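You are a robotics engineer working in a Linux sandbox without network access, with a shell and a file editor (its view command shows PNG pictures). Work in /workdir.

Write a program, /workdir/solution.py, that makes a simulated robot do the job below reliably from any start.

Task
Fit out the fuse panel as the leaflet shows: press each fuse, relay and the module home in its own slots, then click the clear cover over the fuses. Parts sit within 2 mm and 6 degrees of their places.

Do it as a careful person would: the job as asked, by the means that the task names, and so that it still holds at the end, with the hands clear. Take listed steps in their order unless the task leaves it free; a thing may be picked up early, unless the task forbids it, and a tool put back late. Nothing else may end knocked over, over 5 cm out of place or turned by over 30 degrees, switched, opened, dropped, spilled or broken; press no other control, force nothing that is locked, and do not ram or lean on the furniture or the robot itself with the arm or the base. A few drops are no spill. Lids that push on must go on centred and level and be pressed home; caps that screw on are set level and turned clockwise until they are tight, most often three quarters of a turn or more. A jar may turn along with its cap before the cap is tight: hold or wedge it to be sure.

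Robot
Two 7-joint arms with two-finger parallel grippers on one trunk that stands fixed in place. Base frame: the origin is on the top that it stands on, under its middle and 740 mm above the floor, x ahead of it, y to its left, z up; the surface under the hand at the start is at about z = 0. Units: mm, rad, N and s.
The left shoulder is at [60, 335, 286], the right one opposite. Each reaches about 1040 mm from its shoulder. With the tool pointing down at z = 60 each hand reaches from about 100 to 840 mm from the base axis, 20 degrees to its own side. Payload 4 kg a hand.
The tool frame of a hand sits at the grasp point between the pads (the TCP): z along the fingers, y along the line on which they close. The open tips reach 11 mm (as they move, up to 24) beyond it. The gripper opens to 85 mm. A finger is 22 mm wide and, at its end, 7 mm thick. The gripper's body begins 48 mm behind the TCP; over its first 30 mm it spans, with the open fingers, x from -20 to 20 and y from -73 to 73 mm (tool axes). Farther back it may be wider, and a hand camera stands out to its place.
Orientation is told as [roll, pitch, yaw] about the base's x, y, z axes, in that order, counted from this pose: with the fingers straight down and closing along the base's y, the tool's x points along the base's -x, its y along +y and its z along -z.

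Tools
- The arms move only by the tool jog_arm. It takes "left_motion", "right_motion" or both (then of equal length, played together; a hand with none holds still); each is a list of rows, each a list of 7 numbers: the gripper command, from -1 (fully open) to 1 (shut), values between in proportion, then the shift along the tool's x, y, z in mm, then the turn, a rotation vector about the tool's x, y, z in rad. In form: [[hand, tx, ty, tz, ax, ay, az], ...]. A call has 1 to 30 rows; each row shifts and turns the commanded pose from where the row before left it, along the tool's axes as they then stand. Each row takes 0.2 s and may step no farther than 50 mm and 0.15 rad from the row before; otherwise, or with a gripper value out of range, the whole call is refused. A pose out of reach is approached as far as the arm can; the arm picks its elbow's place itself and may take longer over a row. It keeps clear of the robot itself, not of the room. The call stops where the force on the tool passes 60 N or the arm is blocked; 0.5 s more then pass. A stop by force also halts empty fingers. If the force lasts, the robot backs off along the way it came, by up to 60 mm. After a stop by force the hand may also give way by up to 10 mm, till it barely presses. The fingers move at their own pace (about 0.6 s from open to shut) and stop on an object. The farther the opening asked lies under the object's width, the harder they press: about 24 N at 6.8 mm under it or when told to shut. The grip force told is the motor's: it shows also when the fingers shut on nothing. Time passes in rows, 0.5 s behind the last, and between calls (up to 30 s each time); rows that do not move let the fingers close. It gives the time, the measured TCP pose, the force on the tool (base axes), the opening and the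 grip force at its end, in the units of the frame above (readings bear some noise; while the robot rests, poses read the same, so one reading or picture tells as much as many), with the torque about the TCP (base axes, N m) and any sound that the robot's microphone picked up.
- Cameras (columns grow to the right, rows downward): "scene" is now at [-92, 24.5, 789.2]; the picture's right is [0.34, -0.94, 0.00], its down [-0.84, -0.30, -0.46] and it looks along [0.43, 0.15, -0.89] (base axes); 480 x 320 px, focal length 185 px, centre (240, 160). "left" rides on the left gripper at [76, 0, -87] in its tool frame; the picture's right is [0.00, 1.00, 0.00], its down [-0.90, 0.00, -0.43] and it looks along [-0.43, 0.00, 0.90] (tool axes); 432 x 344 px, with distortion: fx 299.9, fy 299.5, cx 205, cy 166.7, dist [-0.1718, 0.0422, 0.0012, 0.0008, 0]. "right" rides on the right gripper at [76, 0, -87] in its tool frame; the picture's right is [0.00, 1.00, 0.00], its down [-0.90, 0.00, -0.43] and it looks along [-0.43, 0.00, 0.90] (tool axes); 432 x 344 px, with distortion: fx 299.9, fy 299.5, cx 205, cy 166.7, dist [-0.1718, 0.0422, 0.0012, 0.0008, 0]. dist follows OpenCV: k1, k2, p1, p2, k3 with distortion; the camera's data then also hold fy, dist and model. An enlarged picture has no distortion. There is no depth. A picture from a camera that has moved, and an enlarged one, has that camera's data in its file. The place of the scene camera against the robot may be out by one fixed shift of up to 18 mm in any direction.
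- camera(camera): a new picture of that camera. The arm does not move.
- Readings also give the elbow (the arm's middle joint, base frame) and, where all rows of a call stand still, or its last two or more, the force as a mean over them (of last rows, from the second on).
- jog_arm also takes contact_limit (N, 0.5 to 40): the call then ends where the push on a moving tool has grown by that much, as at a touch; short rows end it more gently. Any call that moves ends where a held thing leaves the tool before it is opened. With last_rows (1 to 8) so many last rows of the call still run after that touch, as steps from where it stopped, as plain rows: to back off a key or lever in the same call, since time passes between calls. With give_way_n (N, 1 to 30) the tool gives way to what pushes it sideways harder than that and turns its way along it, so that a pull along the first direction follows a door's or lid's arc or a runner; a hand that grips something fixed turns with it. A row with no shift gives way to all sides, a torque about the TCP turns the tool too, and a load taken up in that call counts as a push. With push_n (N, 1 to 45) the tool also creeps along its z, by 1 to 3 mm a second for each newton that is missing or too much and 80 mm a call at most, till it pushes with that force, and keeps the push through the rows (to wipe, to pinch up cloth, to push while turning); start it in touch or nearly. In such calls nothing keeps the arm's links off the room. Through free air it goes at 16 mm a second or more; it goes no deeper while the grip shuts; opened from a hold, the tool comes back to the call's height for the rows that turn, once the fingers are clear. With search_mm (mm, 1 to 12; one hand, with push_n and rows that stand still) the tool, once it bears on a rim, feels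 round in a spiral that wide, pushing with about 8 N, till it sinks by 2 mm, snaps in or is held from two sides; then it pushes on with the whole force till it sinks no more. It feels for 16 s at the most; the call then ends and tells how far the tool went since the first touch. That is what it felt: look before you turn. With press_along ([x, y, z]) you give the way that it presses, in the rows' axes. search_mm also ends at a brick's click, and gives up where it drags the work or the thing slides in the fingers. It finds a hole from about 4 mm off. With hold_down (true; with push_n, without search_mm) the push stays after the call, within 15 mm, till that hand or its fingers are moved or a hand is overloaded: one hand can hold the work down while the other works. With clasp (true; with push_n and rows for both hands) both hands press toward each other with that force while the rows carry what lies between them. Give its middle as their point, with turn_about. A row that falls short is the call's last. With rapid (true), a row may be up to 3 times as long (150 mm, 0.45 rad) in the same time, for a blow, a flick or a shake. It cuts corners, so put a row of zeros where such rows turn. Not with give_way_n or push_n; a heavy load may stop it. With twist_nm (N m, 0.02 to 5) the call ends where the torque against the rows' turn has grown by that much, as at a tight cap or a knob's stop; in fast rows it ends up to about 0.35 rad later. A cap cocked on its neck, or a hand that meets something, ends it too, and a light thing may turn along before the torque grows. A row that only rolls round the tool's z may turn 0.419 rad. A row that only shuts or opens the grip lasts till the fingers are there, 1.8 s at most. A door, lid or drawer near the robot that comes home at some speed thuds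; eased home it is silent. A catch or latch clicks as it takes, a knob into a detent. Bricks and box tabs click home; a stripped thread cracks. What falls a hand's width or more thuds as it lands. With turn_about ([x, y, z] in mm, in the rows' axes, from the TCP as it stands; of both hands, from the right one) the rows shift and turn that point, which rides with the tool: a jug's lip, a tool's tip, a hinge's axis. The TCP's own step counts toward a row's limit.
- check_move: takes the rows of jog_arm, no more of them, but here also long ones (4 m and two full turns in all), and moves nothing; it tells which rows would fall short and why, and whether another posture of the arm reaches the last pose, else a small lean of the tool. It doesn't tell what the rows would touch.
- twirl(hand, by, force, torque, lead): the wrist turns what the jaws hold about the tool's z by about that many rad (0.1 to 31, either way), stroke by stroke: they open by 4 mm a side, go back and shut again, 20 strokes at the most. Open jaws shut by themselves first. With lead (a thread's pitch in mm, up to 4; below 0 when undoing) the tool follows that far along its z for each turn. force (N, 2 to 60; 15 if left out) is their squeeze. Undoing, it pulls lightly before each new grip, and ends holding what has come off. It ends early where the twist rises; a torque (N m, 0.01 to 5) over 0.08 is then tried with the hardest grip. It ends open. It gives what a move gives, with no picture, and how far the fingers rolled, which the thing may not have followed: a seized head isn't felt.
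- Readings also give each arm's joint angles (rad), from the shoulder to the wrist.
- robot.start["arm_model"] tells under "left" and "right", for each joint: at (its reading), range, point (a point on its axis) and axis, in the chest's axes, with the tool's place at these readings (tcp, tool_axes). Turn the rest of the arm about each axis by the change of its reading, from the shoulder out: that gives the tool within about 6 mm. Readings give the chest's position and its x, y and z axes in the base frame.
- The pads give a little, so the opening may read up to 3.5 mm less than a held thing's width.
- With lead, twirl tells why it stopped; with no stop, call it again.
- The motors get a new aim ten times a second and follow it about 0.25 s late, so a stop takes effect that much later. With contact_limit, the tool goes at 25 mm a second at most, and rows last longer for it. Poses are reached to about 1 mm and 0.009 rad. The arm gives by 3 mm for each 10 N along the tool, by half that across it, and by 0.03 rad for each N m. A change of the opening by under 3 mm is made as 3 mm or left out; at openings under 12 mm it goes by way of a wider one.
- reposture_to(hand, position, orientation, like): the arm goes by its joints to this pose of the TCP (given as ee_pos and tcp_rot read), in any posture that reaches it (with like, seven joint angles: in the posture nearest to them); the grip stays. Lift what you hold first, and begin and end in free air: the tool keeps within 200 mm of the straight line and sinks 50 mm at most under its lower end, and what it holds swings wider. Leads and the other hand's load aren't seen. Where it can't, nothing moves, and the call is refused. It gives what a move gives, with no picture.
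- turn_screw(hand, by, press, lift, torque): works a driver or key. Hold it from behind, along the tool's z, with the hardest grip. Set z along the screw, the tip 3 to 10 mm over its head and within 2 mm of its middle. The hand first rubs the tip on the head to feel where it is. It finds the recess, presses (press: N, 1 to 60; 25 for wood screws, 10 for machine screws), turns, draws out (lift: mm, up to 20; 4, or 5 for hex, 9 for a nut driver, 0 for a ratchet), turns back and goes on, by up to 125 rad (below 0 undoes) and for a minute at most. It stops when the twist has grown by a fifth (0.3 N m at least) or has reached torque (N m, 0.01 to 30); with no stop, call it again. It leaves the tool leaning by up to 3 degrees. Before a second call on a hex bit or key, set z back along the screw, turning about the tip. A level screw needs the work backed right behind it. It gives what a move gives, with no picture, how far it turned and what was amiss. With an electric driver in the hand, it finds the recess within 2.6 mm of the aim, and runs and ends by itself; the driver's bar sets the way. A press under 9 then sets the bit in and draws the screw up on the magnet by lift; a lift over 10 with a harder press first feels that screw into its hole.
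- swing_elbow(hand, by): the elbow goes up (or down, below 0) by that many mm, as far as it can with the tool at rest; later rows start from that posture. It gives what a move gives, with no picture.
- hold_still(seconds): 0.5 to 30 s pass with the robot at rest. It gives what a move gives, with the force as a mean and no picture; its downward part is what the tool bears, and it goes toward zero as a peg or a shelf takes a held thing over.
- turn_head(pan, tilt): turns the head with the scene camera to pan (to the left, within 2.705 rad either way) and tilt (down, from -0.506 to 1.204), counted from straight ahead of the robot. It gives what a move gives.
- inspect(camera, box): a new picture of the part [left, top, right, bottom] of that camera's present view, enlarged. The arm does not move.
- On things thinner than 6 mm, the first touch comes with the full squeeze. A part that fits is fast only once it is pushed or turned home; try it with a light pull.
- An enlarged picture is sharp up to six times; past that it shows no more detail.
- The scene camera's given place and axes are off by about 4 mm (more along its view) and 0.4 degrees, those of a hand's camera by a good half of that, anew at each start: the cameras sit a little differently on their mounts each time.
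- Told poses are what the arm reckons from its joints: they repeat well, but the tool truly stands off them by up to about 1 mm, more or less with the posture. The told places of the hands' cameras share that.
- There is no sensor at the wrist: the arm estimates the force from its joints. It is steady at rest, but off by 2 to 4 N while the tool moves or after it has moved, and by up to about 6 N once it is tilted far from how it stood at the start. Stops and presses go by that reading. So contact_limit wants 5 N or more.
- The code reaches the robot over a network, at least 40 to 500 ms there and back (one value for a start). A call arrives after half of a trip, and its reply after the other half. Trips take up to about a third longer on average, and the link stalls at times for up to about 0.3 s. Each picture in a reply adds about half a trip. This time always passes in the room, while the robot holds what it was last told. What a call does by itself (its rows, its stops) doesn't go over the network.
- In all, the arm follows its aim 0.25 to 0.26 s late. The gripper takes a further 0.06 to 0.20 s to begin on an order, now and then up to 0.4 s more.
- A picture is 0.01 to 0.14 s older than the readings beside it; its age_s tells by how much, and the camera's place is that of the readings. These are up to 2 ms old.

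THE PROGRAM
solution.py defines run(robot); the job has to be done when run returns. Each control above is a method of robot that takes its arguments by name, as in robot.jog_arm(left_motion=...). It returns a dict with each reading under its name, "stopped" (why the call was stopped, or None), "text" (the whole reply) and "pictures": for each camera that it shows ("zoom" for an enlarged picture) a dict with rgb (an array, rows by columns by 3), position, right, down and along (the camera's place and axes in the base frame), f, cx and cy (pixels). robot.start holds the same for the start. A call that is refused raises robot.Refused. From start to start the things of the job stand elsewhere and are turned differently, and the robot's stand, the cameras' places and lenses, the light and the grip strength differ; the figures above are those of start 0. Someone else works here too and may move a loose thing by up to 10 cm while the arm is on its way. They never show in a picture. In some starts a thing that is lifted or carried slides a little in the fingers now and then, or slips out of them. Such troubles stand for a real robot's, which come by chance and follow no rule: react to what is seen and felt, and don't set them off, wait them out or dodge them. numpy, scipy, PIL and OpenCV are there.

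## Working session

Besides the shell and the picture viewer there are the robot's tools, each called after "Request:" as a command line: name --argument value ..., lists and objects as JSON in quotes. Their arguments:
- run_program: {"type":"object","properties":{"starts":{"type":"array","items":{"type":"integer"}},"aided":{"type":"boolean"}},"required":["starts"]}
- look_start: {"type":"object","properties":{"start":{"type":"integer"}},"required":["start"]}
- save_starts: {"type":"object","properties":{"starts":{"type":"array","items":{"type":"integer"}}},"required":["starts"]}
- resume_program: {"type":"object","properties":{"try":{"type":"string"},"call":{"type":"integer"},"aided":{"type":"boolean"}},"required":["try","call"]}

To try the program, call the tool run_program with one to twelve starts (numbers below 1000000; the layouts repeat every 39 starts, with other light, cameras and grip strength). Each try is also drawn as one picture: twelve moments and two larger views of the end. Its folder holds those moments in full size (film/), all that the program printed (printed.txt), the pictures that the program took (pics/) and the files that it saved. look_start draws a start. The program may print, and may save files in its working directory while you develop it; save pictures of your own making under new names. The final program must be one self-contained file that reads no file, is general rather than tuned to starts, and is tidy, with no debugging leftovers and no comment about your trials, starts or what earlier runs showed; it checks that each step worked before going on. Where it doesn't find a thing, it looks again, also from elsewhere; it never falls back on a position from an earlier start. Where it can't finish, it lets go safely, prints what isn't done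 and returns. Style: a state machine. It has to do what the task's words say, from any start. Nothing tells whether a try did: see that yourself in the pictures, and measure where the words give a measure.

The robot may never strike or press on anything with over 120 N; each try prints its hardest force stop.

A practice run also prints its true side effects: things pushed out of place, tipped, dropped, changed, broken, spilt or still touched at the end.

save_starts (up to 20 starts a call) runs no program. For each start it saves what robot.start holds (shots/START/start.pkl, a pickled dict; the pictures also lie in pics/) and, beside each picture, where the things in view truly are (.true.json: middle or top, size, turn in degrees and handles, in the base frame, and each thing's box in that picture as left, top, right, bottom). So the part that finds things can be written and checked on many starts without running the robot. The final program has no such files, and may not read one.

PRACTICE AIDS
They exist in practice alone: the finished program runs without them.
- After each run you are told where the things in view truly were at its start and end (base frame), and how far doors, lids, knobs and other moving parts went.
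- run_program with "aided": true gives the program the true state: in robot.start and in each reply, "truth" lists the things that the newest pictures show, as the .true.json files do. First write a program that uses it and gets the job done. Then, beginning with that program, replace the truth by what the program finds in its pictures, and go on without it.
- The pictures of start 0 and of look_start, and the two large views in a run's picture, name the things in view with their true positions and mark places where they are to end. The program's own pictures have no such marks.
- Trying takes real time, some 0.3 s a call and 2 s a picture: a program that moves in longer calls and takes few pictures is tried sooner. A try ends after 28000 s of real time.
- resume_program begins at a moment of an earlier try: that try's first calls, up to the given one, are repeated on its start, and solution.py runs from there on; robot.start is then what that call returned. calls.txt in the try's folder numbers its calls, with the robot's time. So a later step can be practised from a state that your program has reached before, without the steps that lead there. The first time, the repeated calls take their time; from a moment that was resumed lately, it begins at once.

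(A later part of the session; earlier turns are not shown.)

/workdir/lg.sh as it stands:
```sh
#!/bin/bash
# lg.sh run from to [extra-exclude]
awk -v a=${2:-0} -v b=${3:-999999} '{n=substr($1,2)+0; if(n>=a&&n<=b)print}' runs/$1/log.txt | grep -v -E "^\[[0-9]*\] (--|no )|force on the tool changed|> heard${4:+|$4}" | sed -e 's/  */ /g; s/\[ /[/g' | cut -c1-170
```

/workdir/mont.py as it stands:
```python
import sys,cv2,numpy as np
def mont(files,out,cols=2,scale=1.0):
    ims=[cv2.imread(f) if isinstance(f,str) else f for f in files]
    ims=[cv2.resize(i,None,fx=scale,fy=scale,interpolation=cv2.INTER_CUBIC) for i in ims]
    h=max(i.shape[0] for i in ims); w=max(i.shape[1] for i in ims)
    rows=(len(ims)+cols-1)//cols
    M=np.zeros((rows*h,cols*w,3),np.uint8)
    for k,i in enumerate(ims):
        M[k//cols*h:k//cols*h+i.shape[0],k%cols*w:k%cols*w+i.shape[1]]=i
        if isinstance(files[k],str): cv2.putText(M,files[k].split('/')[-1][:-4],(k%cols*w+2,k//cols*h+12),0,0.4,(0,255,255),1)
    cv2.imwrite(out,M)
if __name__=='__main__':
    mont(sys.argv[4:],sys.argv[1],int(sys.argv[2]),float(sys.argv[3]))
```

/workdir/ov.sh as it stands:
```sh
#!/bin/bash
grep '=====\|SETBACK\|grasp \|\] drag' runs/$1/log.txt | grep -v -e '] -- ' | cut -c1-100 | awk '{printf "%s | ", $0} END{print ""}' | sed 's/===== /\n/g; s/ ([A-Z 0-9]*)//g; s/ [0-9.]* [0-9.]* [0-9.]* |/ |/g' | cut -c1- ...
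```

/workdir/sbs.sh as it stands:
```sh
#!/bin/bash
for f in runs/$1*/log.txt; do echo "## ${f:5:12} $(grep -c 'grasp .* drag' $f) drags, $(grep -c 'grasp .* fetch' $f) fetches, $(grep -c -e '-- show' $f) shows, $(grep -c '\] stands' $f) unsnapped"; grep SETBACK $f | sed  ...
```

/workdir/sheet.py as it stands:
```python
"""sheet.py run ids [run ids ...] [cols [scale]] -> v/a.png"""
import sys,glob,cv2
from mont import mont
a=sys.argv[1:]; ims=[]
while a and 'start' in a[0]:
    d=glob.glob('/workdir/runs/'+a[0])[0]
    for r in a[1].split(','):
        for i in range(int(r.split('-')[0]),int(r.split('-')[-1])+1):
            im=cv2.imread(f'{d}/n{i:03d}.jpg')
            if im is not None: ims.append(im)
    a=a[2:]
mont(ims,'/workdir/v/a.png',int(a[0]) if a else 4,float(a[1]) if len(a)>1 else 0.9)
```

Request:
run_program --starts '[130,132,169,142,137,120,128,138]' --aided true

```text
start 130: the program ran to its end; ended at 1090 s after 805 calls; force stops 0; side effects: none; picture: runs/047_start130/film.png
truly, at the start (base frame, mm): red fuse middle [301.0, 628.0, 2.0], turned -21.0 degrees; orange fuse middle [363.0, 455.0, 2.0], turned 128.0 degrees; yellow fuse middle [436.0, 463.0, 2.0], turned -156.0 degrees; blue fuse middle [436.0, 519.0, 2.0], turned -136.0 degrees; black relay middle [171.0, 125.0, 14.0], turned -162.0 degrees; blue relay middle [430.0, 245.0, 14.0], turned 174.0 degrees; black relay middle [345.0, 24.0, 14.0], turned -152.0 degrees; flasher relay middle [366.0, 219.0, 15.0], turned -57.0 degrees; ignition module middle [44.0, 174.0, 12.0], turned 111.0 degrees; fuse cover middle [442.0, 393.0, 18.0], turned -91.0 degrees; fuse panel leaflet middle [607.0, 420.0, 133.0], turned -96.0 degrees; ignition holder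 middle [377.0, 148.0, 7.0], turned -90.0 degrees; input shaft middle [442.0, -125.0, 59.0], turned -90.0 degrees; red banded input gear middle [312.0, -52.0, 10.0], turned -90.0 degrees; relay holder middle [264.0, 138.0, 7.0], turned -90.0 degrees; fuse holder middle [268.0, 533.0, 7.0], turned -90.0 degrees
truly, at the end (base frame, mm): red fuse middle [260.0, 410.0, 32.0], turned 90.0 degrees; orange fuse middle [260.0, 383.0, 32.0], turned 90.0 degrees; green fuse middle [260.0, 356.0, 32.0], turned 90.0 degrees; yellow fuse middle [234.0, 410.0, 32.0], turned 90.0 degrees; blue fuse middle [234.0, 383.0, 32.0], turned 90.0 degrees; black relay middle [307.0, 318.0, 30.0], turned -90.0 degrees; blue relay middle [307.0, 364.0, 30.0], turned -90.0 degrees; black relay middle [307.0, 410.0, 30.0], turned -90.0 degrees; flasher relay middle [307.0, 268.0, 34.0], turned -90.0 degrees; ignition module middle [249.0, 282.0, 39.0], turned -90.0 degrees; fuse cover middle [245.0, 383.0, 40.0], turned -90.0 degrees; fuse holder middle [268.0, 533.0, 7.0], turned -90.0 degrees; yellow banded output gear middle [272.0, -612.0, 10.0], turned -90.0 degrees; blue banded output gear middle [267.0, -507.0, 10.0], turned -90.0 degrees; white banded output gear middle [372.0, -517.0, 10.0], turned -90.0 degrees; bearing plate middle [462.0, -536.0, 6.0], turned -90.0 degrees
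The fuse panel is fitted out.

start 132: the program ran to its end; ended at 1312 s after 1029 calls; force stops 0; side effects: none; picture: runs/047_start132/film.png
truly, at the start (base frame, mm): purple fuse middle [362.0, 392.0, 2.0], turned 87.0 degrees; black relay middle [368.0, -141.0, 14.0], turned 24.0 degrees; blue relay middle [473.0, 0.0, 14.0], turned 162.0 degrees; black relay middle [79.0, -75.0, 14.0], turned -92.0 degrees; flasher relay middle [474.0, -80.0, 15.0], turned -39.0 degrees; ignition module middle [456.0, 122.0, 12.0], turned -114.0 degrees; fuse cover middle [424.0, 257.0, 18.0], turned 178.0 degrees; ignition holder middle [377.0, -52.0, 7.0], turned -90.0 degrees; fuse holder middle [268.0, 333.0, 7.0], turned -90.0 degrees; relay holder middle [264.0, -62.0, 7.0], turned -90.0 degrees; fuse panel leaflet middle [634.0, 195.0, 133.0], turned -89.0 degrees; red banded input gear middle [312.0, -252.0, 10.0], turned -90.0 degrees; input shaft middle [442.0, -325.0, 59.0], turned -90.0 degrees; yellow banded input gear middle [357.0, -317.0, 10.0], turned -90.0 degrees
truly, at the end (base frame, mm): red fuse middle [260.0, 210.0, 32.0], turned 90.0 degrees; blue fuse middle [234.0, 183.0, 32.0], turned 90.0 degrees; purple fuse middle [234.0, 156.0, 32.0], turned 90.0 degrees; black relay middle [307.0, 118.0, 30.0], turned -90.0 degrees; blue relay middle [307.0, 164.0, 30.0], turned -90.0 degrees; black relay middle [307.0, 210.0, 30.0], turned -90.0 degrees; flasher relay middle [307.0, 68.0, 34.0], turned -90.0 degrees; ignition module middle [249.0, 82.0, 39.0], turned -90.0 degrees; fuse cover middle [245.0, 183.0, 40.0], turned -90.0 degrees; output shaft middle [442.0, -379.0, 59.0], turned -90.0 degrees; blue banded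 output gear middle [267.0, -707.0, 10.0], turned -90.0 degrees; large knurled nut middle [432.0, -467.0, 8.0], turned 180.0 degrees; white banded output gear middle [372.0, -717.0, 10.0], turned -90.0 degrees; ball bearing middle [347.0, -397.0, 5.0], turned -90.0 degrees; ball bearing middle [272.0, -397.0, 5.0], turned -90.0 degrees; input shaft middle [442.0, -325.0, 59.0], turned -90.0 degrees
The fuse panel is fitted out.

start 169: the program ran to its end; ended at 3384 s after 2326 calls; force stops 0; side effects: none; picture: runs/047_start169/film.png
truly, at the start (base frame, mm): red fuse middle [301.0, 628.0, 2.0], turned -21.0 degrees; orange fuse middle [363.0, 455.0, 2.0], turned 128.0 degrees; yellow fuse middle [436.0, 463.0, 2.0], turned -156.0 degrees; blue fuse middle [436.0, 519.0, 2.0], turned -136.0 degrees; black relay middle [171.0, 125.0, 14.0], turned -162.0 degrees; blue relay middle [430.0, 245.0, 14.0], turned 174.0 degrees; black relay middle [345.0, 24.0, 14.0], turned -152.0 degrees; flasher relay middle [366.0, 219.0, 15.0], turned -57.0 degrees; ignition module middle [44.0, 174.0, 12.0], turned 111.0 degrees; fuse cover middle [442.0, 393.0, 18.0], turned -91.0 degrees; input shaft middle [442.0, -125.0, 59.0], turned -90.0 degrees; red banded input gear middle [312.0, -52.0, 10.0], turned -90.0 degrees; output shaft middle [442.0, -179.0, 59.0], turned -90.0 degrees; yellow banded input gear middle [357.0, -117.0, 10.0], turned -90.0 degrees; ignition holder middle [377.0, 148.0, 7.0], turned -90.0 degrees; shaft block middle [442.0, -152.0, 12.0], turned -90.0 degrees
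truly, at the end (base frame, mm): red fuse middle [260.0, 410.0, 32.0], turned 90.0 degrees; orange fuse middle [260.0, 383.0, 32.0], turned 90.0 degrees; yellow fuse middle [234.0, 410.0, 32.0], turned 90.0 degrees; blue fuse middle [234.0, 383.0, 32.0], turned -90.0 degrees; black relay middle [307.0, 318.0, 30.0], turned -90.0 degrees; blue relay middle [307.0, 364.0, 30.0], turned -90.0 degrees; black relay middle [307.0, 410.0, 30.0], turned -90.0 degrees; flasher relay middle [307.0, 268.0, 34.0], turned -90.0 degrees; ignition module middle [248.0, 282.0, 39.0], turned -90.0 degrees; fuse cover middle [245.0, 383.0, 40.0], turned -90.0 degrees; fuse holder middle [268.0, 533.0, 7.0], turned -90.0 degrees; yellow banded output gear middle [272.0, -612.0, 10.0], turned -90.0 degrees; blue banded output gear middle [267.0, -507.0, 10.0], turned -90.0 degrees; white banded output gear middle [372.0, -517.0, 10.0], turned -90.0 degrees; bearing plate middle [462.0, -536.0, 6.0], turned -90.0 degrees; fuse panel leaflet middle [607.0, 420.0, 133.0], turned -96.0 degrees
Not done: ignition module

start 142: the program ran to its end; ended at 1159 s after 895 calls; force stops 0; side effects: none; picture: runs/047_start142/film.png
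truly, at the start (base frame, mm): red fuse middle [409.0, 216.0, 2.0], turned 85.0 degrees; yellow fuse middle [242.0, 258.0, 4.0], turned 36.0 degrees; blue fuse middle [365.0, 397.0, 2.0], turned 149.0 degrees; purple fuse middle [422.0, 165.0, 2.0], turned -123.0 degrees; black relay middle [131.0, -92.0, 14.0], turned 166.0 degrees; blue relay middle [457.0, -99.0, 14.0], turned -39.0 degrees; black relay middle [90.0, 117.0, 14.0], turned 49.0 degrees; flasher relay middle [368.0, -169.0, 15.0], turned -178.0 degrees; ignition module middle [299.0, -166.0, 12.0], turned 113.0 degrees; fuse cover middle [414.0, 67.0, 18.0], turned -125.0 degrees; fuse panel leaflet middle [607.0, 74.0, 133.0], turned -93.0 degrees; fuse holder middle [268.0, 333.0, 7.0], turned -90.0 degrees; ignition holder middle [377.0, -52.0, 7.0], turned -90.0 degrees; relay holder middle [264.0, -62.0, 7.0], turned -90.0 degrees; red banded input gear middle [312.0, -252.0, 10.0], turned -90.0 degrees; input shaft middle [442.0, -325.0, 59.0], turned -90.0 degrees
truly, at the end (base frame, mm): red fuse middle [260.0, 210.0, 32.0], turned 90.0 degrees; orange fuse middle [260.0, 183.0, 32.0], turned 90.0 degrees; blue fuse middle [234.0, 183.0, 32.0], turned -90.0 degrees; purple fuse middle [234.0, 156.0, 32.0], turned 90.0 degrees; black relay middle [307.0, 118.0, 30.0], turned -90.0 degrees; blue relay middle [307.0, 164.0, 30.0], turned -90.0 degrees; black relay middle [307.0, 210.0, 30.0], turned -90.0 degrees; flasher relay middle [307.0, 68.0, 34.0], turned -91.0 degrees; ignition module middle [249.0, 82.0, 39.0], turned -90.0 degrees; fuse cover middle [245.0, 183.0, 40.0], turned 90.0 degrees; output shaft middle [442.0, -379.0, 59.0], turned -90.0 degrees; blue banded output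 gear middle [267.0, -707.0, 10.0], turned -90.0 degrees; large knurled nut middle [432.0, -467.0, 8.0], turned 180.0 degrees; white banded output gear middle [372.0, -717.0, 10.0], turned -90.0 degrees; ball bearing middle [347.0, -397.0, 5.0], turned -90.0 degrees; ball bearing middle [272.0, -397.0, 5.0], turned -90.0 degrees
The fuse panel is fitted out.

start 137: the program ran to its end; ended at 1401 s after 1004 calls; force stops 0; side effects: none; picture: runs/047_start137/film.png
truly, at the start (base frame, mm): red fuse middle [363.0, 463.0, 2.0], turned -100.0 degrees; green fuse middle [271.0, 250.0, 6.0], turned -80.0 degrees; blue fuse middle [363.0, 95.0, 2.0], turned 122.0 degrees; purple fuse middle [320.0, 424.0, 2.0], turned 80.0 degrees; black relay middle [246.0, -166.0, 14.0], turned 8.0 degrees; blue relay middle [333.0, -195.0, 14.0], turned 2.0 degrees; black relay middle [406.0, 25.0, 14.0], turned 156.0 degrees; flasher relay middle [445.0, 154.0, 15.0], turned -108.0 degrees; ignition module middle [444.0, -39.0, 12.0], turned -93.0 degrees; fuse cover middle [424.0, 258.0, 18.0], turned -89.0 degrees; fuse panel leaflet middle [593.0, 170.0, 133.0], turned -89.0 degrees; ignition holder middle [377.0, -52.0, 7.0], turned -90.0 degrees; relay holder middle [264.0, -62.0, 7.0], turned -90.0 degrees; red scrap tray middle [265.0, 855.0, 13.0], turned -90.0 degrees; fuse holder middle [268.0, 333.0, 7.0], turned -90.0 degrees
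truly, at the end (base frame, mm): red fuse middle [260.0, 210.0, 32.0], turned 90.0 degrees; orange fuse middle [260.0, 183.0, 32.0], turned 90.0 degrees; blue fuse middle [234.0, 183.0, 32.0], turned 90.0 degrees; purple fuse middle [234.0, 156.0, 32.0], turned 90.0 degrees; black relay middle [307.0, 118.0, 30.0], turned -90.0 degrees; blue relay middle [307.0, 164.0, 30.0], turned -90.0 degrees; black relay middle [307.0, 210.0, 30.0], turned -90.0 degrees; flasher relay middle [307.0, 68.0, 34.0], turned -90.0 degrees; ignition module middle [249.0, 82.0, 39.0], turned -90.0 degrees; fuse cover middle [245.0, 183.0, 40.0], turned 90.0 degrees; output shaft middle [442.0, -379.0, 59.0], turned -90.0 degrees; blue banded output gear middle [267.0, -707.0, 10.0], turned -90.0 degrees; large knurled nut middle [432.0, -467.0, 8.0], turned 180.0 degrees; white banded output gear middle [372.0, -717.0, 10.0], turned -90.0 degrees; ball bearing middle [347.0, -397.0, 5.0], turned -90.0 degrees; ball bearing middle [272.0, -397.0, 5.0], turned -90.0 degrees
The fuse panel is fitted out.

start 120: the program ran to its end; ended at 1216 s after 954 calls; force stops 0; side effects: none; picture: runs/047_start120/film.png
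truly, at the start (base frame, mm): orange fuse middle [413.0, 431.0, 2.0], turned 16.0 degrees; green fuse middle [231.0, 226.0, 8.0], turned 25.0 degrees; purple fuse middle [374.0, 574.0, 2.0], turned -71.0 degrees; black relay middle [444.0, 160.0, 14.0], turned 45.0 degrees; blue relay middle [429.0, 257.0, 14.0], turned -146.0 degrees; black relay middle [441.0, 95.0, 14.0], turned 78.0 degrees; flasher relay middle [142.0, 115.0, 15.0], turned 77.0 degrees; ignition module middle [429.0, 342.0, 12.0], turned 102.0 degrees; fuse cover middle [430.0, 602.0, 18.0], turned 114.0 degrees; input shaft middle [442.0, -125.0, 59.0], turned -90.0 degrees; red banded input gear middle [312.0, -52.0, 10.0], turned -90.0 degrees; ignition holder middle [377.0, 148.0, 7.0], turned -90.0 degrees; yellow banded input gear middle [357.0, -117.0, 10.0], turned -90.0 degrees; relay holder middle [264.0, 138.0, 7.0], turned -90.0 degrees; output shaft middle [442.0, -179.0, 59.0], turned -90.0 degrees; blue banded input gear middle [267.0, -122.0, 10.0], turned -90.0 degrees
truly, at the end (base frame, mm): orange fuse middle [260.0, 383.0, 32.0], turned 90.0 degrees; green fuse middle [260.0, 356.0, 32.0], turned 90.0 degrees; purple fuse middle [234.0, 356.0, 32.0], turned 90.0 degrees; black relay middle [307.0, 410.0, 30.0], turned -90.0 degrees; blue relay middle [307.0, 364.0, 30.0], turned -90.0 degrees; black relay middle [307.0, 318.0, 30.0], turned -90.0 degrees; flasher relay middle [307.0, 268.0, 34.0], turned -90.0 degrees; ignition module middle [249.0, 282.0, 39.0], turned -90.0 degrees; fuse cover middle [245.0, 383.0, 40.0], turned -90.0 degrees; fuse holder middle [268.0, 533.0, 7.0], turned -90.0 degrees; yellow banded output gear middle [272.0, -612.0, 10.0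], turned -90.0 degrees; blue banded output gear middle [267.0, -507.0, 10.0], turned -90.0 degrees; white banded output gear middle [372.0, -517.0, 10.0], turned -90.0 degrees; bearing plate middle [462.0, -536.0, 6.0], turned -90.0 degrees
The fuse panel is fitted out.

start 128: the program ran to its end; ended at 1150 s after 837 calls; force stops 0; side effects: none; picture: runs/047_start128/film.png
truly, at the start (base frame, mm): red fuse middle [385.0, 216.0, 2.0], turned -157.0 degrees; orange fuse middle [309.0, 618.0, 2.0], turned 140.0 degrees; green fuse middle [398.0, 435.0, 2.0], turned 149.0 degrees; purple fuse middle [433.0, 568.0, 2.0], turned 103.0 degrees; black relay middle [460.0, 139.0, 14.0], turned 105.0 degrees; blue relay middle [462.0, 208.0, 14.0], turned -53.0 degrees; black relay middle [434.0, 272.0, 14.0], turned -3.0 degrees; flasher relay middle [444.0, 400.0, 15.0], turned 108.0 degrees; ignition module middle [375.0, 354.0, 12.0], turned -98.0 degrees; fuse panel leaflet middle [615.0, 446.0, 133.0], turned -84.0 degrees; input shaft middle [442.0, -125.0, 59.0], turned -90.0 degrees; red banded input gear middle [312.0, -52.0, 10.0], turned -90.0 degrees; ignition holder middle [377.0, 148.0, 7.0], turned -90.0 degrees; fuse holder middle [268.0, 533.0, 7.0], turned -90.0 degrees; output shaft middle [442.0, -179.0, 59.0], turned -90.0 degrees; relay holder middle [264.0, 138.0, 7.0], turned -90.0 degrees
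truly, at the end (base frame, mm): red fuse middle [260.0, 410.0, 32.0], turned 90.0 degrees; orange fuse middle [260.0, 383.0, 32.0], turned 90.0 degrees; green fuse middle [260.0, 356.0, 32.0], turned 90.0 degrees; blue fuse middle [234.0, 383.0, 32.0], turned -90.0 degrees; purple fuse middle [234.0, 356.0, 32.0], turned 90.0 degrees; black relay middle [307.0, 410.0, 30.0], turned -90.0 degrees; blue relay middle [307.0, 364.0, 30.0], turned -90.0 degrees; black relay middle [307.0, 318.0, 30.0], turned -90.0 degrees; flasher relay middle [307.0, 268.0, 34.0], turned -90.0 degrees; ignition module middle [249.0, 282.0, 39.0], turned -90.0 degrees; fuse cover middle [245.0, 383.0, 40.0], turned -90.0 degrees; fuse holder middle [268.0, 533.0, 7.0], turned -90.0 degrees; yellow banded output gear middle [272.0, -612.0, 10.0], turned -90.0 degrees; blue banded output gear middle [267.0, -507.0, 10.0], turned -90.0 degrees; white banded output gear middle [372.0, -517.0, 10.0], turned -90.0 degrees; bearing plate middle [462.0, -536.0, 6.0], turned -90.0 degrees
The fuse panel is fitted out.

start 138: the program ran to its end; ended at 1283 s after 911 calls; force stops 0; side effects: none; picture: runs/047_start138/film.png
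truly, at the start (base frame, mm): orange fuse middle [308.0, -222.0, 2.0], turned 169.0 degrees; green fuse middle [244.0, 105.0, 2.0], turned 53.0 degrees; yellow fuse middle [358.0, -251.0, 2.0], turned -19.0 degrees; black relay middle [389.0, -157.0, 14.0], turned -30.0 degrees; blue relay middle [415.0, -250.0, 14.0], turned -72.0 degrees; black relay middle [193.0, -552.0, 14.0], turned 5.0 degrees; flasher relay middle [415.0, -335.0, 15.0], turned -179.0 degrees; fuse cover middle [356.0, 75.0, 18.0], turned 129.0 degrees; input shaft middle [392.0, -675.0, 59.0], turned -90.0 degrees; output shaft middle [392.0, -729.0, 59.0], turned -90.0 degrees; ignition holder middle [327.0, -402.0, 7.0], turned -90.0 degrees; red banded input gear middle [262.0, -602.0, 10.0], turned -90.0 degrees; yellow banded input gear middle [307.0, -667.0, 10.0], turned -90.0 degrees; relay holder middle [214.0, -412.0, 7.0], turned -90.0 degrees; shaft block middle [392.0, -702.0, 12.0], turned -90.0 degrees; fuse panel leaflet middle [565.0, -242.0, 133.0], turned -89.0 degrees
truly, at the end (base frame, mm): red fuse middle [210.0, -140.0, 32.0], turned 90.0 degrees; orange fuse middle [210.0, -167.0, 32.0], turned 90.0 degrees; green fuse middle [210.0, -194.0, 32.0], turned 90.0 degrees; yellow fuse middle [184.0, -140.0, 32.0], turned 90.0 degrees; blue fuse middle [184.0, -167.0, 32.0], turned 90.0 degrees; black relay middle [257.0, -232.0, 30.0], turned -90.0 degrees; blue relay middle [257.0, -186.0, 30.0], turned -90.0 degrees; black relay middle [257.0, -140.0, 30.0], turned -90.0 degrees; flasher relay middle [257.0, -282.0, 34.0], turned -90.0 degrees; ignition module middle [199.0, -268.0, 39.0], turned -90.0 degrees; fuse cover middle [195.0, -167.0, 40.0], turned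 90.0 degrees; input shaft middle [392.0, -675.0, 59.0], turned -90.0 degrees; output shaft middle [392.0, -729.0, 59.0], turned -90.0 degrees; red banded input gear middle [262.0, -602.0, 10.0], turned -90.0 degrees; yellow banded input gear middle [307.0, -667.0, 10.0], turned -90.0 degrees; red scrap tray middle [215.0, 505.0, 13.0], turned -90.0 degrees
The fuse panel is fitted out.
```

```bash
cd /workdir; ./ov.sh 047_start169 | cut -c1-210 | grep -B1 -A2 -i "forced" | head -50; ./ov.sh 047_start169 | grep module | cut -c1-170 | head -12; ./sbs.sh 047 | grep -v "^169\|start169" | uniq -f1 -c | cut -c1-130
```

```text
red fuse | [80] grasp left offer 1 | [83] SETBACK red fuse pick the part is no longer there | [85] 
red fuse | [90] grasp left offer 1 | [132] SETBACK red fuse press_home forced | [134] 
red fuse | [138] grasp left plug 0.75 | [176] 
orange fuse | [177] grasp left offer 1 | [224] 
--
purple fuse | [997] grasp left offer 1 | [1043] 
black relay | [1044] grasp right offer 1 | [1087] SETBACK black relay press_home forced | [1089] 
black relay | [1090] grasp left plug 0 | [1128] 
blue relay | [1131] grasp right offer 1 | [1178] 
--
ignition module | [1539] grasp left offer 1 | [1550] SETBACK ignition module hand_over the left hand did not get where it was sent (stopped in row | [1552] 
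ignition module | [1560] grasp left offer 1 | [1602] SETBACK ignition module press_home forced | [1604] 
ignition module | [1605] grasp right drag 9.3 | [1611] drag [-24.87  60.05   0.  ] | [1614] 
ignition module | [1633] grasp right drag 9.3 | [1640] drag [ -5.74 -13.86   0.  ] | [1643] 
--
ignition module | [2051] grasp right drag 9 | [2057] drag [-18.48  -7.65   0.  ] | [2060] 
flasher relay | [2064] grasp left offer 1.6 | [2107] SETBACK flasher relay press_home forced | [2109] 
flasher relay | [2110] grasp right plug 0 | [2131] SETBACK flasher relay plug the right hand did not get where it was sent (stopped in row 10 (r | [2133] 
flasher relay | [2143] grasp left drag 9 | [2149] drag [-83.15  34.44   0.  ] | [2153] 
flasher relay | [2158] grasp left offer 1 | [2203] 
fuse cover | [2208] grasp left plug 1.2 | [2243] SETBACK fuse cover press_home forced | [2245] 
fuse cover | [2248] grasp right plug 0.75 | [2271] SETBACK fuse cover plug the right hand did not get where it was sent (None) | [2279] 
fuse cover | [2285] grasp right plug 0.75 | 
ignition module | [1268] grasp right fetch 7.06 | [1269] SETBACK ignition module approach the right hand did not get where it was sent (stopped in row | [1271] 
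ignition module | [1276] grasp right fetch 6.16 | [1292] 
ignition module | [1300] grasp left offer 1 | [1336] SETBACK ignition module measure the part has left the fingers | [1340] 
ignition module | [1442] grasp right drag 9.3 | [1449] drag [-13.86  -5.74   0.  ] | [1452] 
ignition module | [1479] grasp right drag 9.3 | [1485] drag [-13.86  -5.74   0.  ] | [1488] 
ignition module | [1515] grasp right fetch 9.08 | [1531] 
ignition module | [1539] grasp left offer 1 | [1550] SETBACK ignition module hand_over the left hand did not get where it was sent (stopped in row | [1552] 
ignition module | [1560] grasp left offer 1 | [1602] SETBACK ignition module press_home forced | [1604] 
ignition module | [1605] grasp right drag 9.3 | [1611] drag [-24.87  60.05   0.  ] | [1614] 
ignition module | [1633] grasp right drag 9.3 | [1640] drag [ -5.74 -13.86   0.  ] | [1643] 
ignition module | [1663] grasp right drag 9.5 | [1669] drag [13.86 -5.74  0.  ] | [1672] 
ignition module | [1696] grasp right drag 9.5 | [1702] drag [-18.48  -7.65   0.  ] | [1705] 
      1 ## 047_start120 0 drags, 7 fetches, 2 shows, 0 unsnapped
      1 [182] green fuse pick the part did not come up with the hand
      1 [223] green fuse pick the part is no longer there
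      1 [342] yellow fuse hand_over the left DROP@5
      1 [551] black relay pick the hand met something
      1 [777] ignition module plug the right DROP@7
      1 [897] fuse cover plug the hand does not reach the seat with the part held so
      1 ## 047_start128 1 drags, 3 fetches, 4 shows, 1 unsnapped
      1 [337] blue fuse hand_over the left DROP@20
      1 [431] purple fuse hand_over the left DROP@10
      1 ## 047_start130 1 drags, 3 fetches, 2 shows, 0 unsnapped
      1 [281] yellow fuse hand_over the left DROP@28
      1 [315] yellow fuse hand_over the left DROP@27
      1 ## 047_start132 3 drags, 7 fetches, 1 shows, 0 unsnapped
      1 [186] orange fuse hand_over the right DROP@10
      1 [372] yellow fuse hand_over the right DROP@7
      1 [572] purple fuse hand_over too little of the part stands out of the fingers
      2 [603] purple fuse hand_over the left DROP@6
      1 [771] blue relay hand_over the left DROP@12
      1 ## 047_start137 4 drags, 5 fetches, 3 shows, 0 unsnapped
      1 [132] orange fuse approach the right hand did not get where it was sent (stopped in row 7 (left hand): the arm was blocked
      1 [398] yellow fuse pick the part is no longer there
      1 [402] yellow fuse seek the right hand did not get where it was sent (stopped in row 4 (left hand): the arm was blocked (ar
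      1 [427] yellow fuse hand_over the right DROP@4
      1 [782] black relay approach there is no way to take the part
      1 ## 047_start138 1 drags, 4 fetches, 5 shows, 4 unsnapped
      1 [140] orange fuse pick the part is no longer there
      1 [323] blue fuse pick the part is no longer there
      1 [559] black relay plug the part sits badly in the fingers
      1 ## 047_start142 0 drags, 4 fetches, 2 shows, 1 unsnapped
      1 [88] red fuse pick the part is no longer there
      1 [109] red fuse hand_over the left DROP@12
      1 [407] blue fuse plug the right DROP@12
      1 [433] blue fuse hand_over too little of the part stands out of the fingers
      1 [441] blue fuse put_down the left DROP@17
      1 [488] blue fuse hand_over the left DROP@9
      1 [83] red fuse pick the part is no longer there
      1 [132] red fuse press_home forced
      1 [384] blue fuse plug the right DROP@8
      1 [532] purple fuse press_home the part is not home
      4 [643] purple fuse pick the fingers did not shut on the part
      1 [1087] black relay press_home forced
      1 [1209] black relay plug the hand does not reach the seat with the part held so
      1 [1269] ignition module approach the right hand did not get where it was sent (stopped in row 14 (left hand): the arm was b
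      1 [1336] ignition module measure the part has left the fingers
      1 [1550] ignition module hand_over the left DROP@5
      1 [1602] ignition module press_home forced
      1 [2107] flasher relay press_home forced
      1 [2131] flasher relay plug the right DROP@10
      1 [2243] fuse cover press_home forced
      1 [2271] fuse cover plug the right hand did not get where it was sent (None)
```

```bash
cd /workdir && grep -h "blocked" runs/04[0-7]_*/log.txt | grep -v SETBACK | sed -e 's/.*stopped in row [0-9]* //' | cut -c1-110 | sort | uniq -c; grep -l "arm was blocked" runs/04[0-7]_*/log.txt; ./lg.sh 047_start137 126 136 'pads'; ./lg.sh 047_start137 398 404 'pads'; ./lg.sh 047_start169 1266 1271; ./lg.sh 047_start169 505 545 'pads|stops so'
```

```text
      3 (left hand): the arm was blocked (arm near the other arm); the commanded pose is now the measured one
      1 (right hand): the arm was blocked (hand on something outside); the commanded pose is now the measured one
runs/046_start132/log.txt
runs/047_start137/log.txt
runs/047_start169/log.txt
[127] pressed 1.15 ['snap']
[127] ===== orange fuse (DIAL 5)
[128] unreached 145 [170.58 288.06 93.96 -101.15 147.69 0.7 ]
[129] unreached 215 [170.58 288.06 93.96 -101.15 147.69 0.7 ]
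[130] unreached 320 [170.58 288.06 93.96 -101.15 147.69 0.7 ]
[131] grasp right fetch 5.37 18.3 30.3 1.0
[132] > stops so far: 1 | stopped in row 7 (left hand): the arm was blocked (arm near the other arm); the commanded pose is now the measured one
[132] SETBACK orange fuse (DIAL 5) approach the right hand did not get where it was sent (stopped in row 7 (left hand): the arm was blocked (arm near the other arm); the 
[133] > stops so far: 1
[134] > stops so far: 1
[134] ===== orange fuse (DIAL 5)
[136] > stops so far: 1
[398] above #86 s=0.07 k=0.11 [-7.51 -10.71 -7.59 -42.79 36.08 79.82]
[398] SETBACK yellow fuse (FAN 20) pick the part is no longer there
[399] > stops so far: 1
[400] > stops so far: 1
[400] ===== yellow fuse (FAN 20)
[402] > stops so far: 2 | stopped in row 4 (left hand): the arm was blocked (arm near the other arm); the commanded pose is now the measured one
[402] SETBACK yellow fuse (FAN 20) seek the right hand did not get where it was sent (stopped in row 4 (left hand): the arm was blocked (arm near the other arm); the comm
[403] > stops so far: 2
[404] > stops so far: 2
[404] ===== yellow fuse (FAN 20)
[1267] pressed 0.01 ['snap']
[1267] ===== ignition module
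[1268] grasp right fetch 7.06 58.0 70.0 0.35
[1269] > stops so far: 1 | stopped in row 14 (left hand): the arm was blocked (arm near the other arm); the commanded pose is now the measured one
[1269] SETBACK ignition module approach the right hand did not get where it was sent (stopped in row 14 (left hand): the arm was blocked (arm near the other arm); the com
[1270] > stops so far: 1
[1271] > stops so far: 1
[1271] ===== ignition module
[505] taken 6.5 5.2 [-1.5 2.7 0.8] [1.2 1.5 -1.9]
[509] held right purple [263.33 0.52 138. ] #122 s=0.83 k=0.89 [-0.07 -0.11 -0.96 -0.32 0.02 0.04]
[509] own ref c=0.82 #123 s=0.74 k=0.00 [-0.03 -0.37 -1.54 2.35 -0.01 0.01]
[515] own c=0.68/0.82 #124 s=0.59 k=0.00 [0. 0. 0. 0. 0. 0.]
[516] panel #125 s=0.66 k=0.62 [-0.23 -0.02 -0.28 0.02 -0.02 -0.12]
[518] own c=0.71/0.82 #126 s=0.63 k=0.00 [0. 0. 0. 0. 0. 0.]
[519] panel #127 s=0.73 k=0.78 [-1.12 0.88 2.31 0.2 0.22 0.31]
[521] off [0.92 -0.31 9.52 -0.19 0.1 -0.33] 5.6 [1.51 1.02 0.5 1.08 -0.63 0.94 0.63]
[522] push 17 [1.45 0.48 4.41] [0.6 0. 22.7] []
[523] push 21 [1.13 0.09 3.57] [0.9 -1.7 26.9] []
[524] push 25 [1.02 0.19 3.18] [1.2 -0.3 29.5] []
[526] stands #128 s=0.65 k=0.00 [-0.12 0.2 2.97 1.41 0.24 0.06]
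[531] touch -4.65 []
[532] pressed -4.65 []
[532] SETBACK purple fuse (TAIL 3) press_home the part is not home
[534] ===== purple fuse (TAIL 3)
[535] grasp right plug 0.75 4.4 11.4 0.24
[538] above #129 s=0.77 k=0.76 [-4.26 0.78 1.64 0.5 88.22 0.18]
[542] untwist right [0.45 0.17 1.42 1.69 -0.17 1.44 0.3 ]
[543] untwisted [-0.11 0.08 0.71 1.67 -0.05 1.42 0.13]
```

```bash
cd /workdir && python sheet.py 047_start169 122,123,125,126,127,128,129,131 4 1.0; grep -h "\] panel #" runs/04[367]_*/log.txt | awk '{s=$4; sub("s=","",s); gsub(/[][]/," "); z=$8; if (z<0) z=-z; if (NF>=11 && z<50) print (z>1.5?">1.5":z>1?">1":z>0.6?">0.6":"ok")}' | sort | uniq -c; grep -h "\] stands" runs/04[0-7]_*/log.txt | sed -e 's/  */ /g' | cut -c1-70 | awk '{print $4,$5,$6,$7,$8,$9}' | tr '\n' ';' | cut -c1-2500
```

```text
     57 >0.6
     10 >1
      3 >1.5
    767 ok
s=0.57 k=0.36 [ 0.58 0.07 8.59;s=0.75 k=0.00 [ 0.03 -0.28 9.82;s=0.76 k=0.00 [-0.25 -0.15 8.05 -0.35;s=0.89 k=0.29 [-0.2 1.4 8.7 -0.54;s=0.87 k=0.57 [-0.03 1.36 10.21 -0.35;s=0.80 k=0.85 [ 0.13 0.36 3.27;s=0.67 k=0.70 [ 1.5 0.74 9.95;s=0.56 k=0.72 [ 0.33 -1.26 12.48;s=0.79 k=0.00 [-0.15 -1.95 10.01 -0.84;s=0.51 k=0.26 [ 1.96 0.53 11.95;s=0.74 k=0.33 [ 1.61 1.29 9.12;s=0.54 k=0.70 [ 0.34 0.16 12.55;s=0.43 k=0.00 [ 0.06 0.29 0.34;s=0.88 k=0.00 [-1.47 0.39 9.38 -0.45;s=0.77 k=0.00 [ 0.85 0.96 10.2;s=0.91 k=0.00 [ 1.35 -0.05 10.52;s=0.65 k=0.00 [-0.12 0.2 2.97 1.41;
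```

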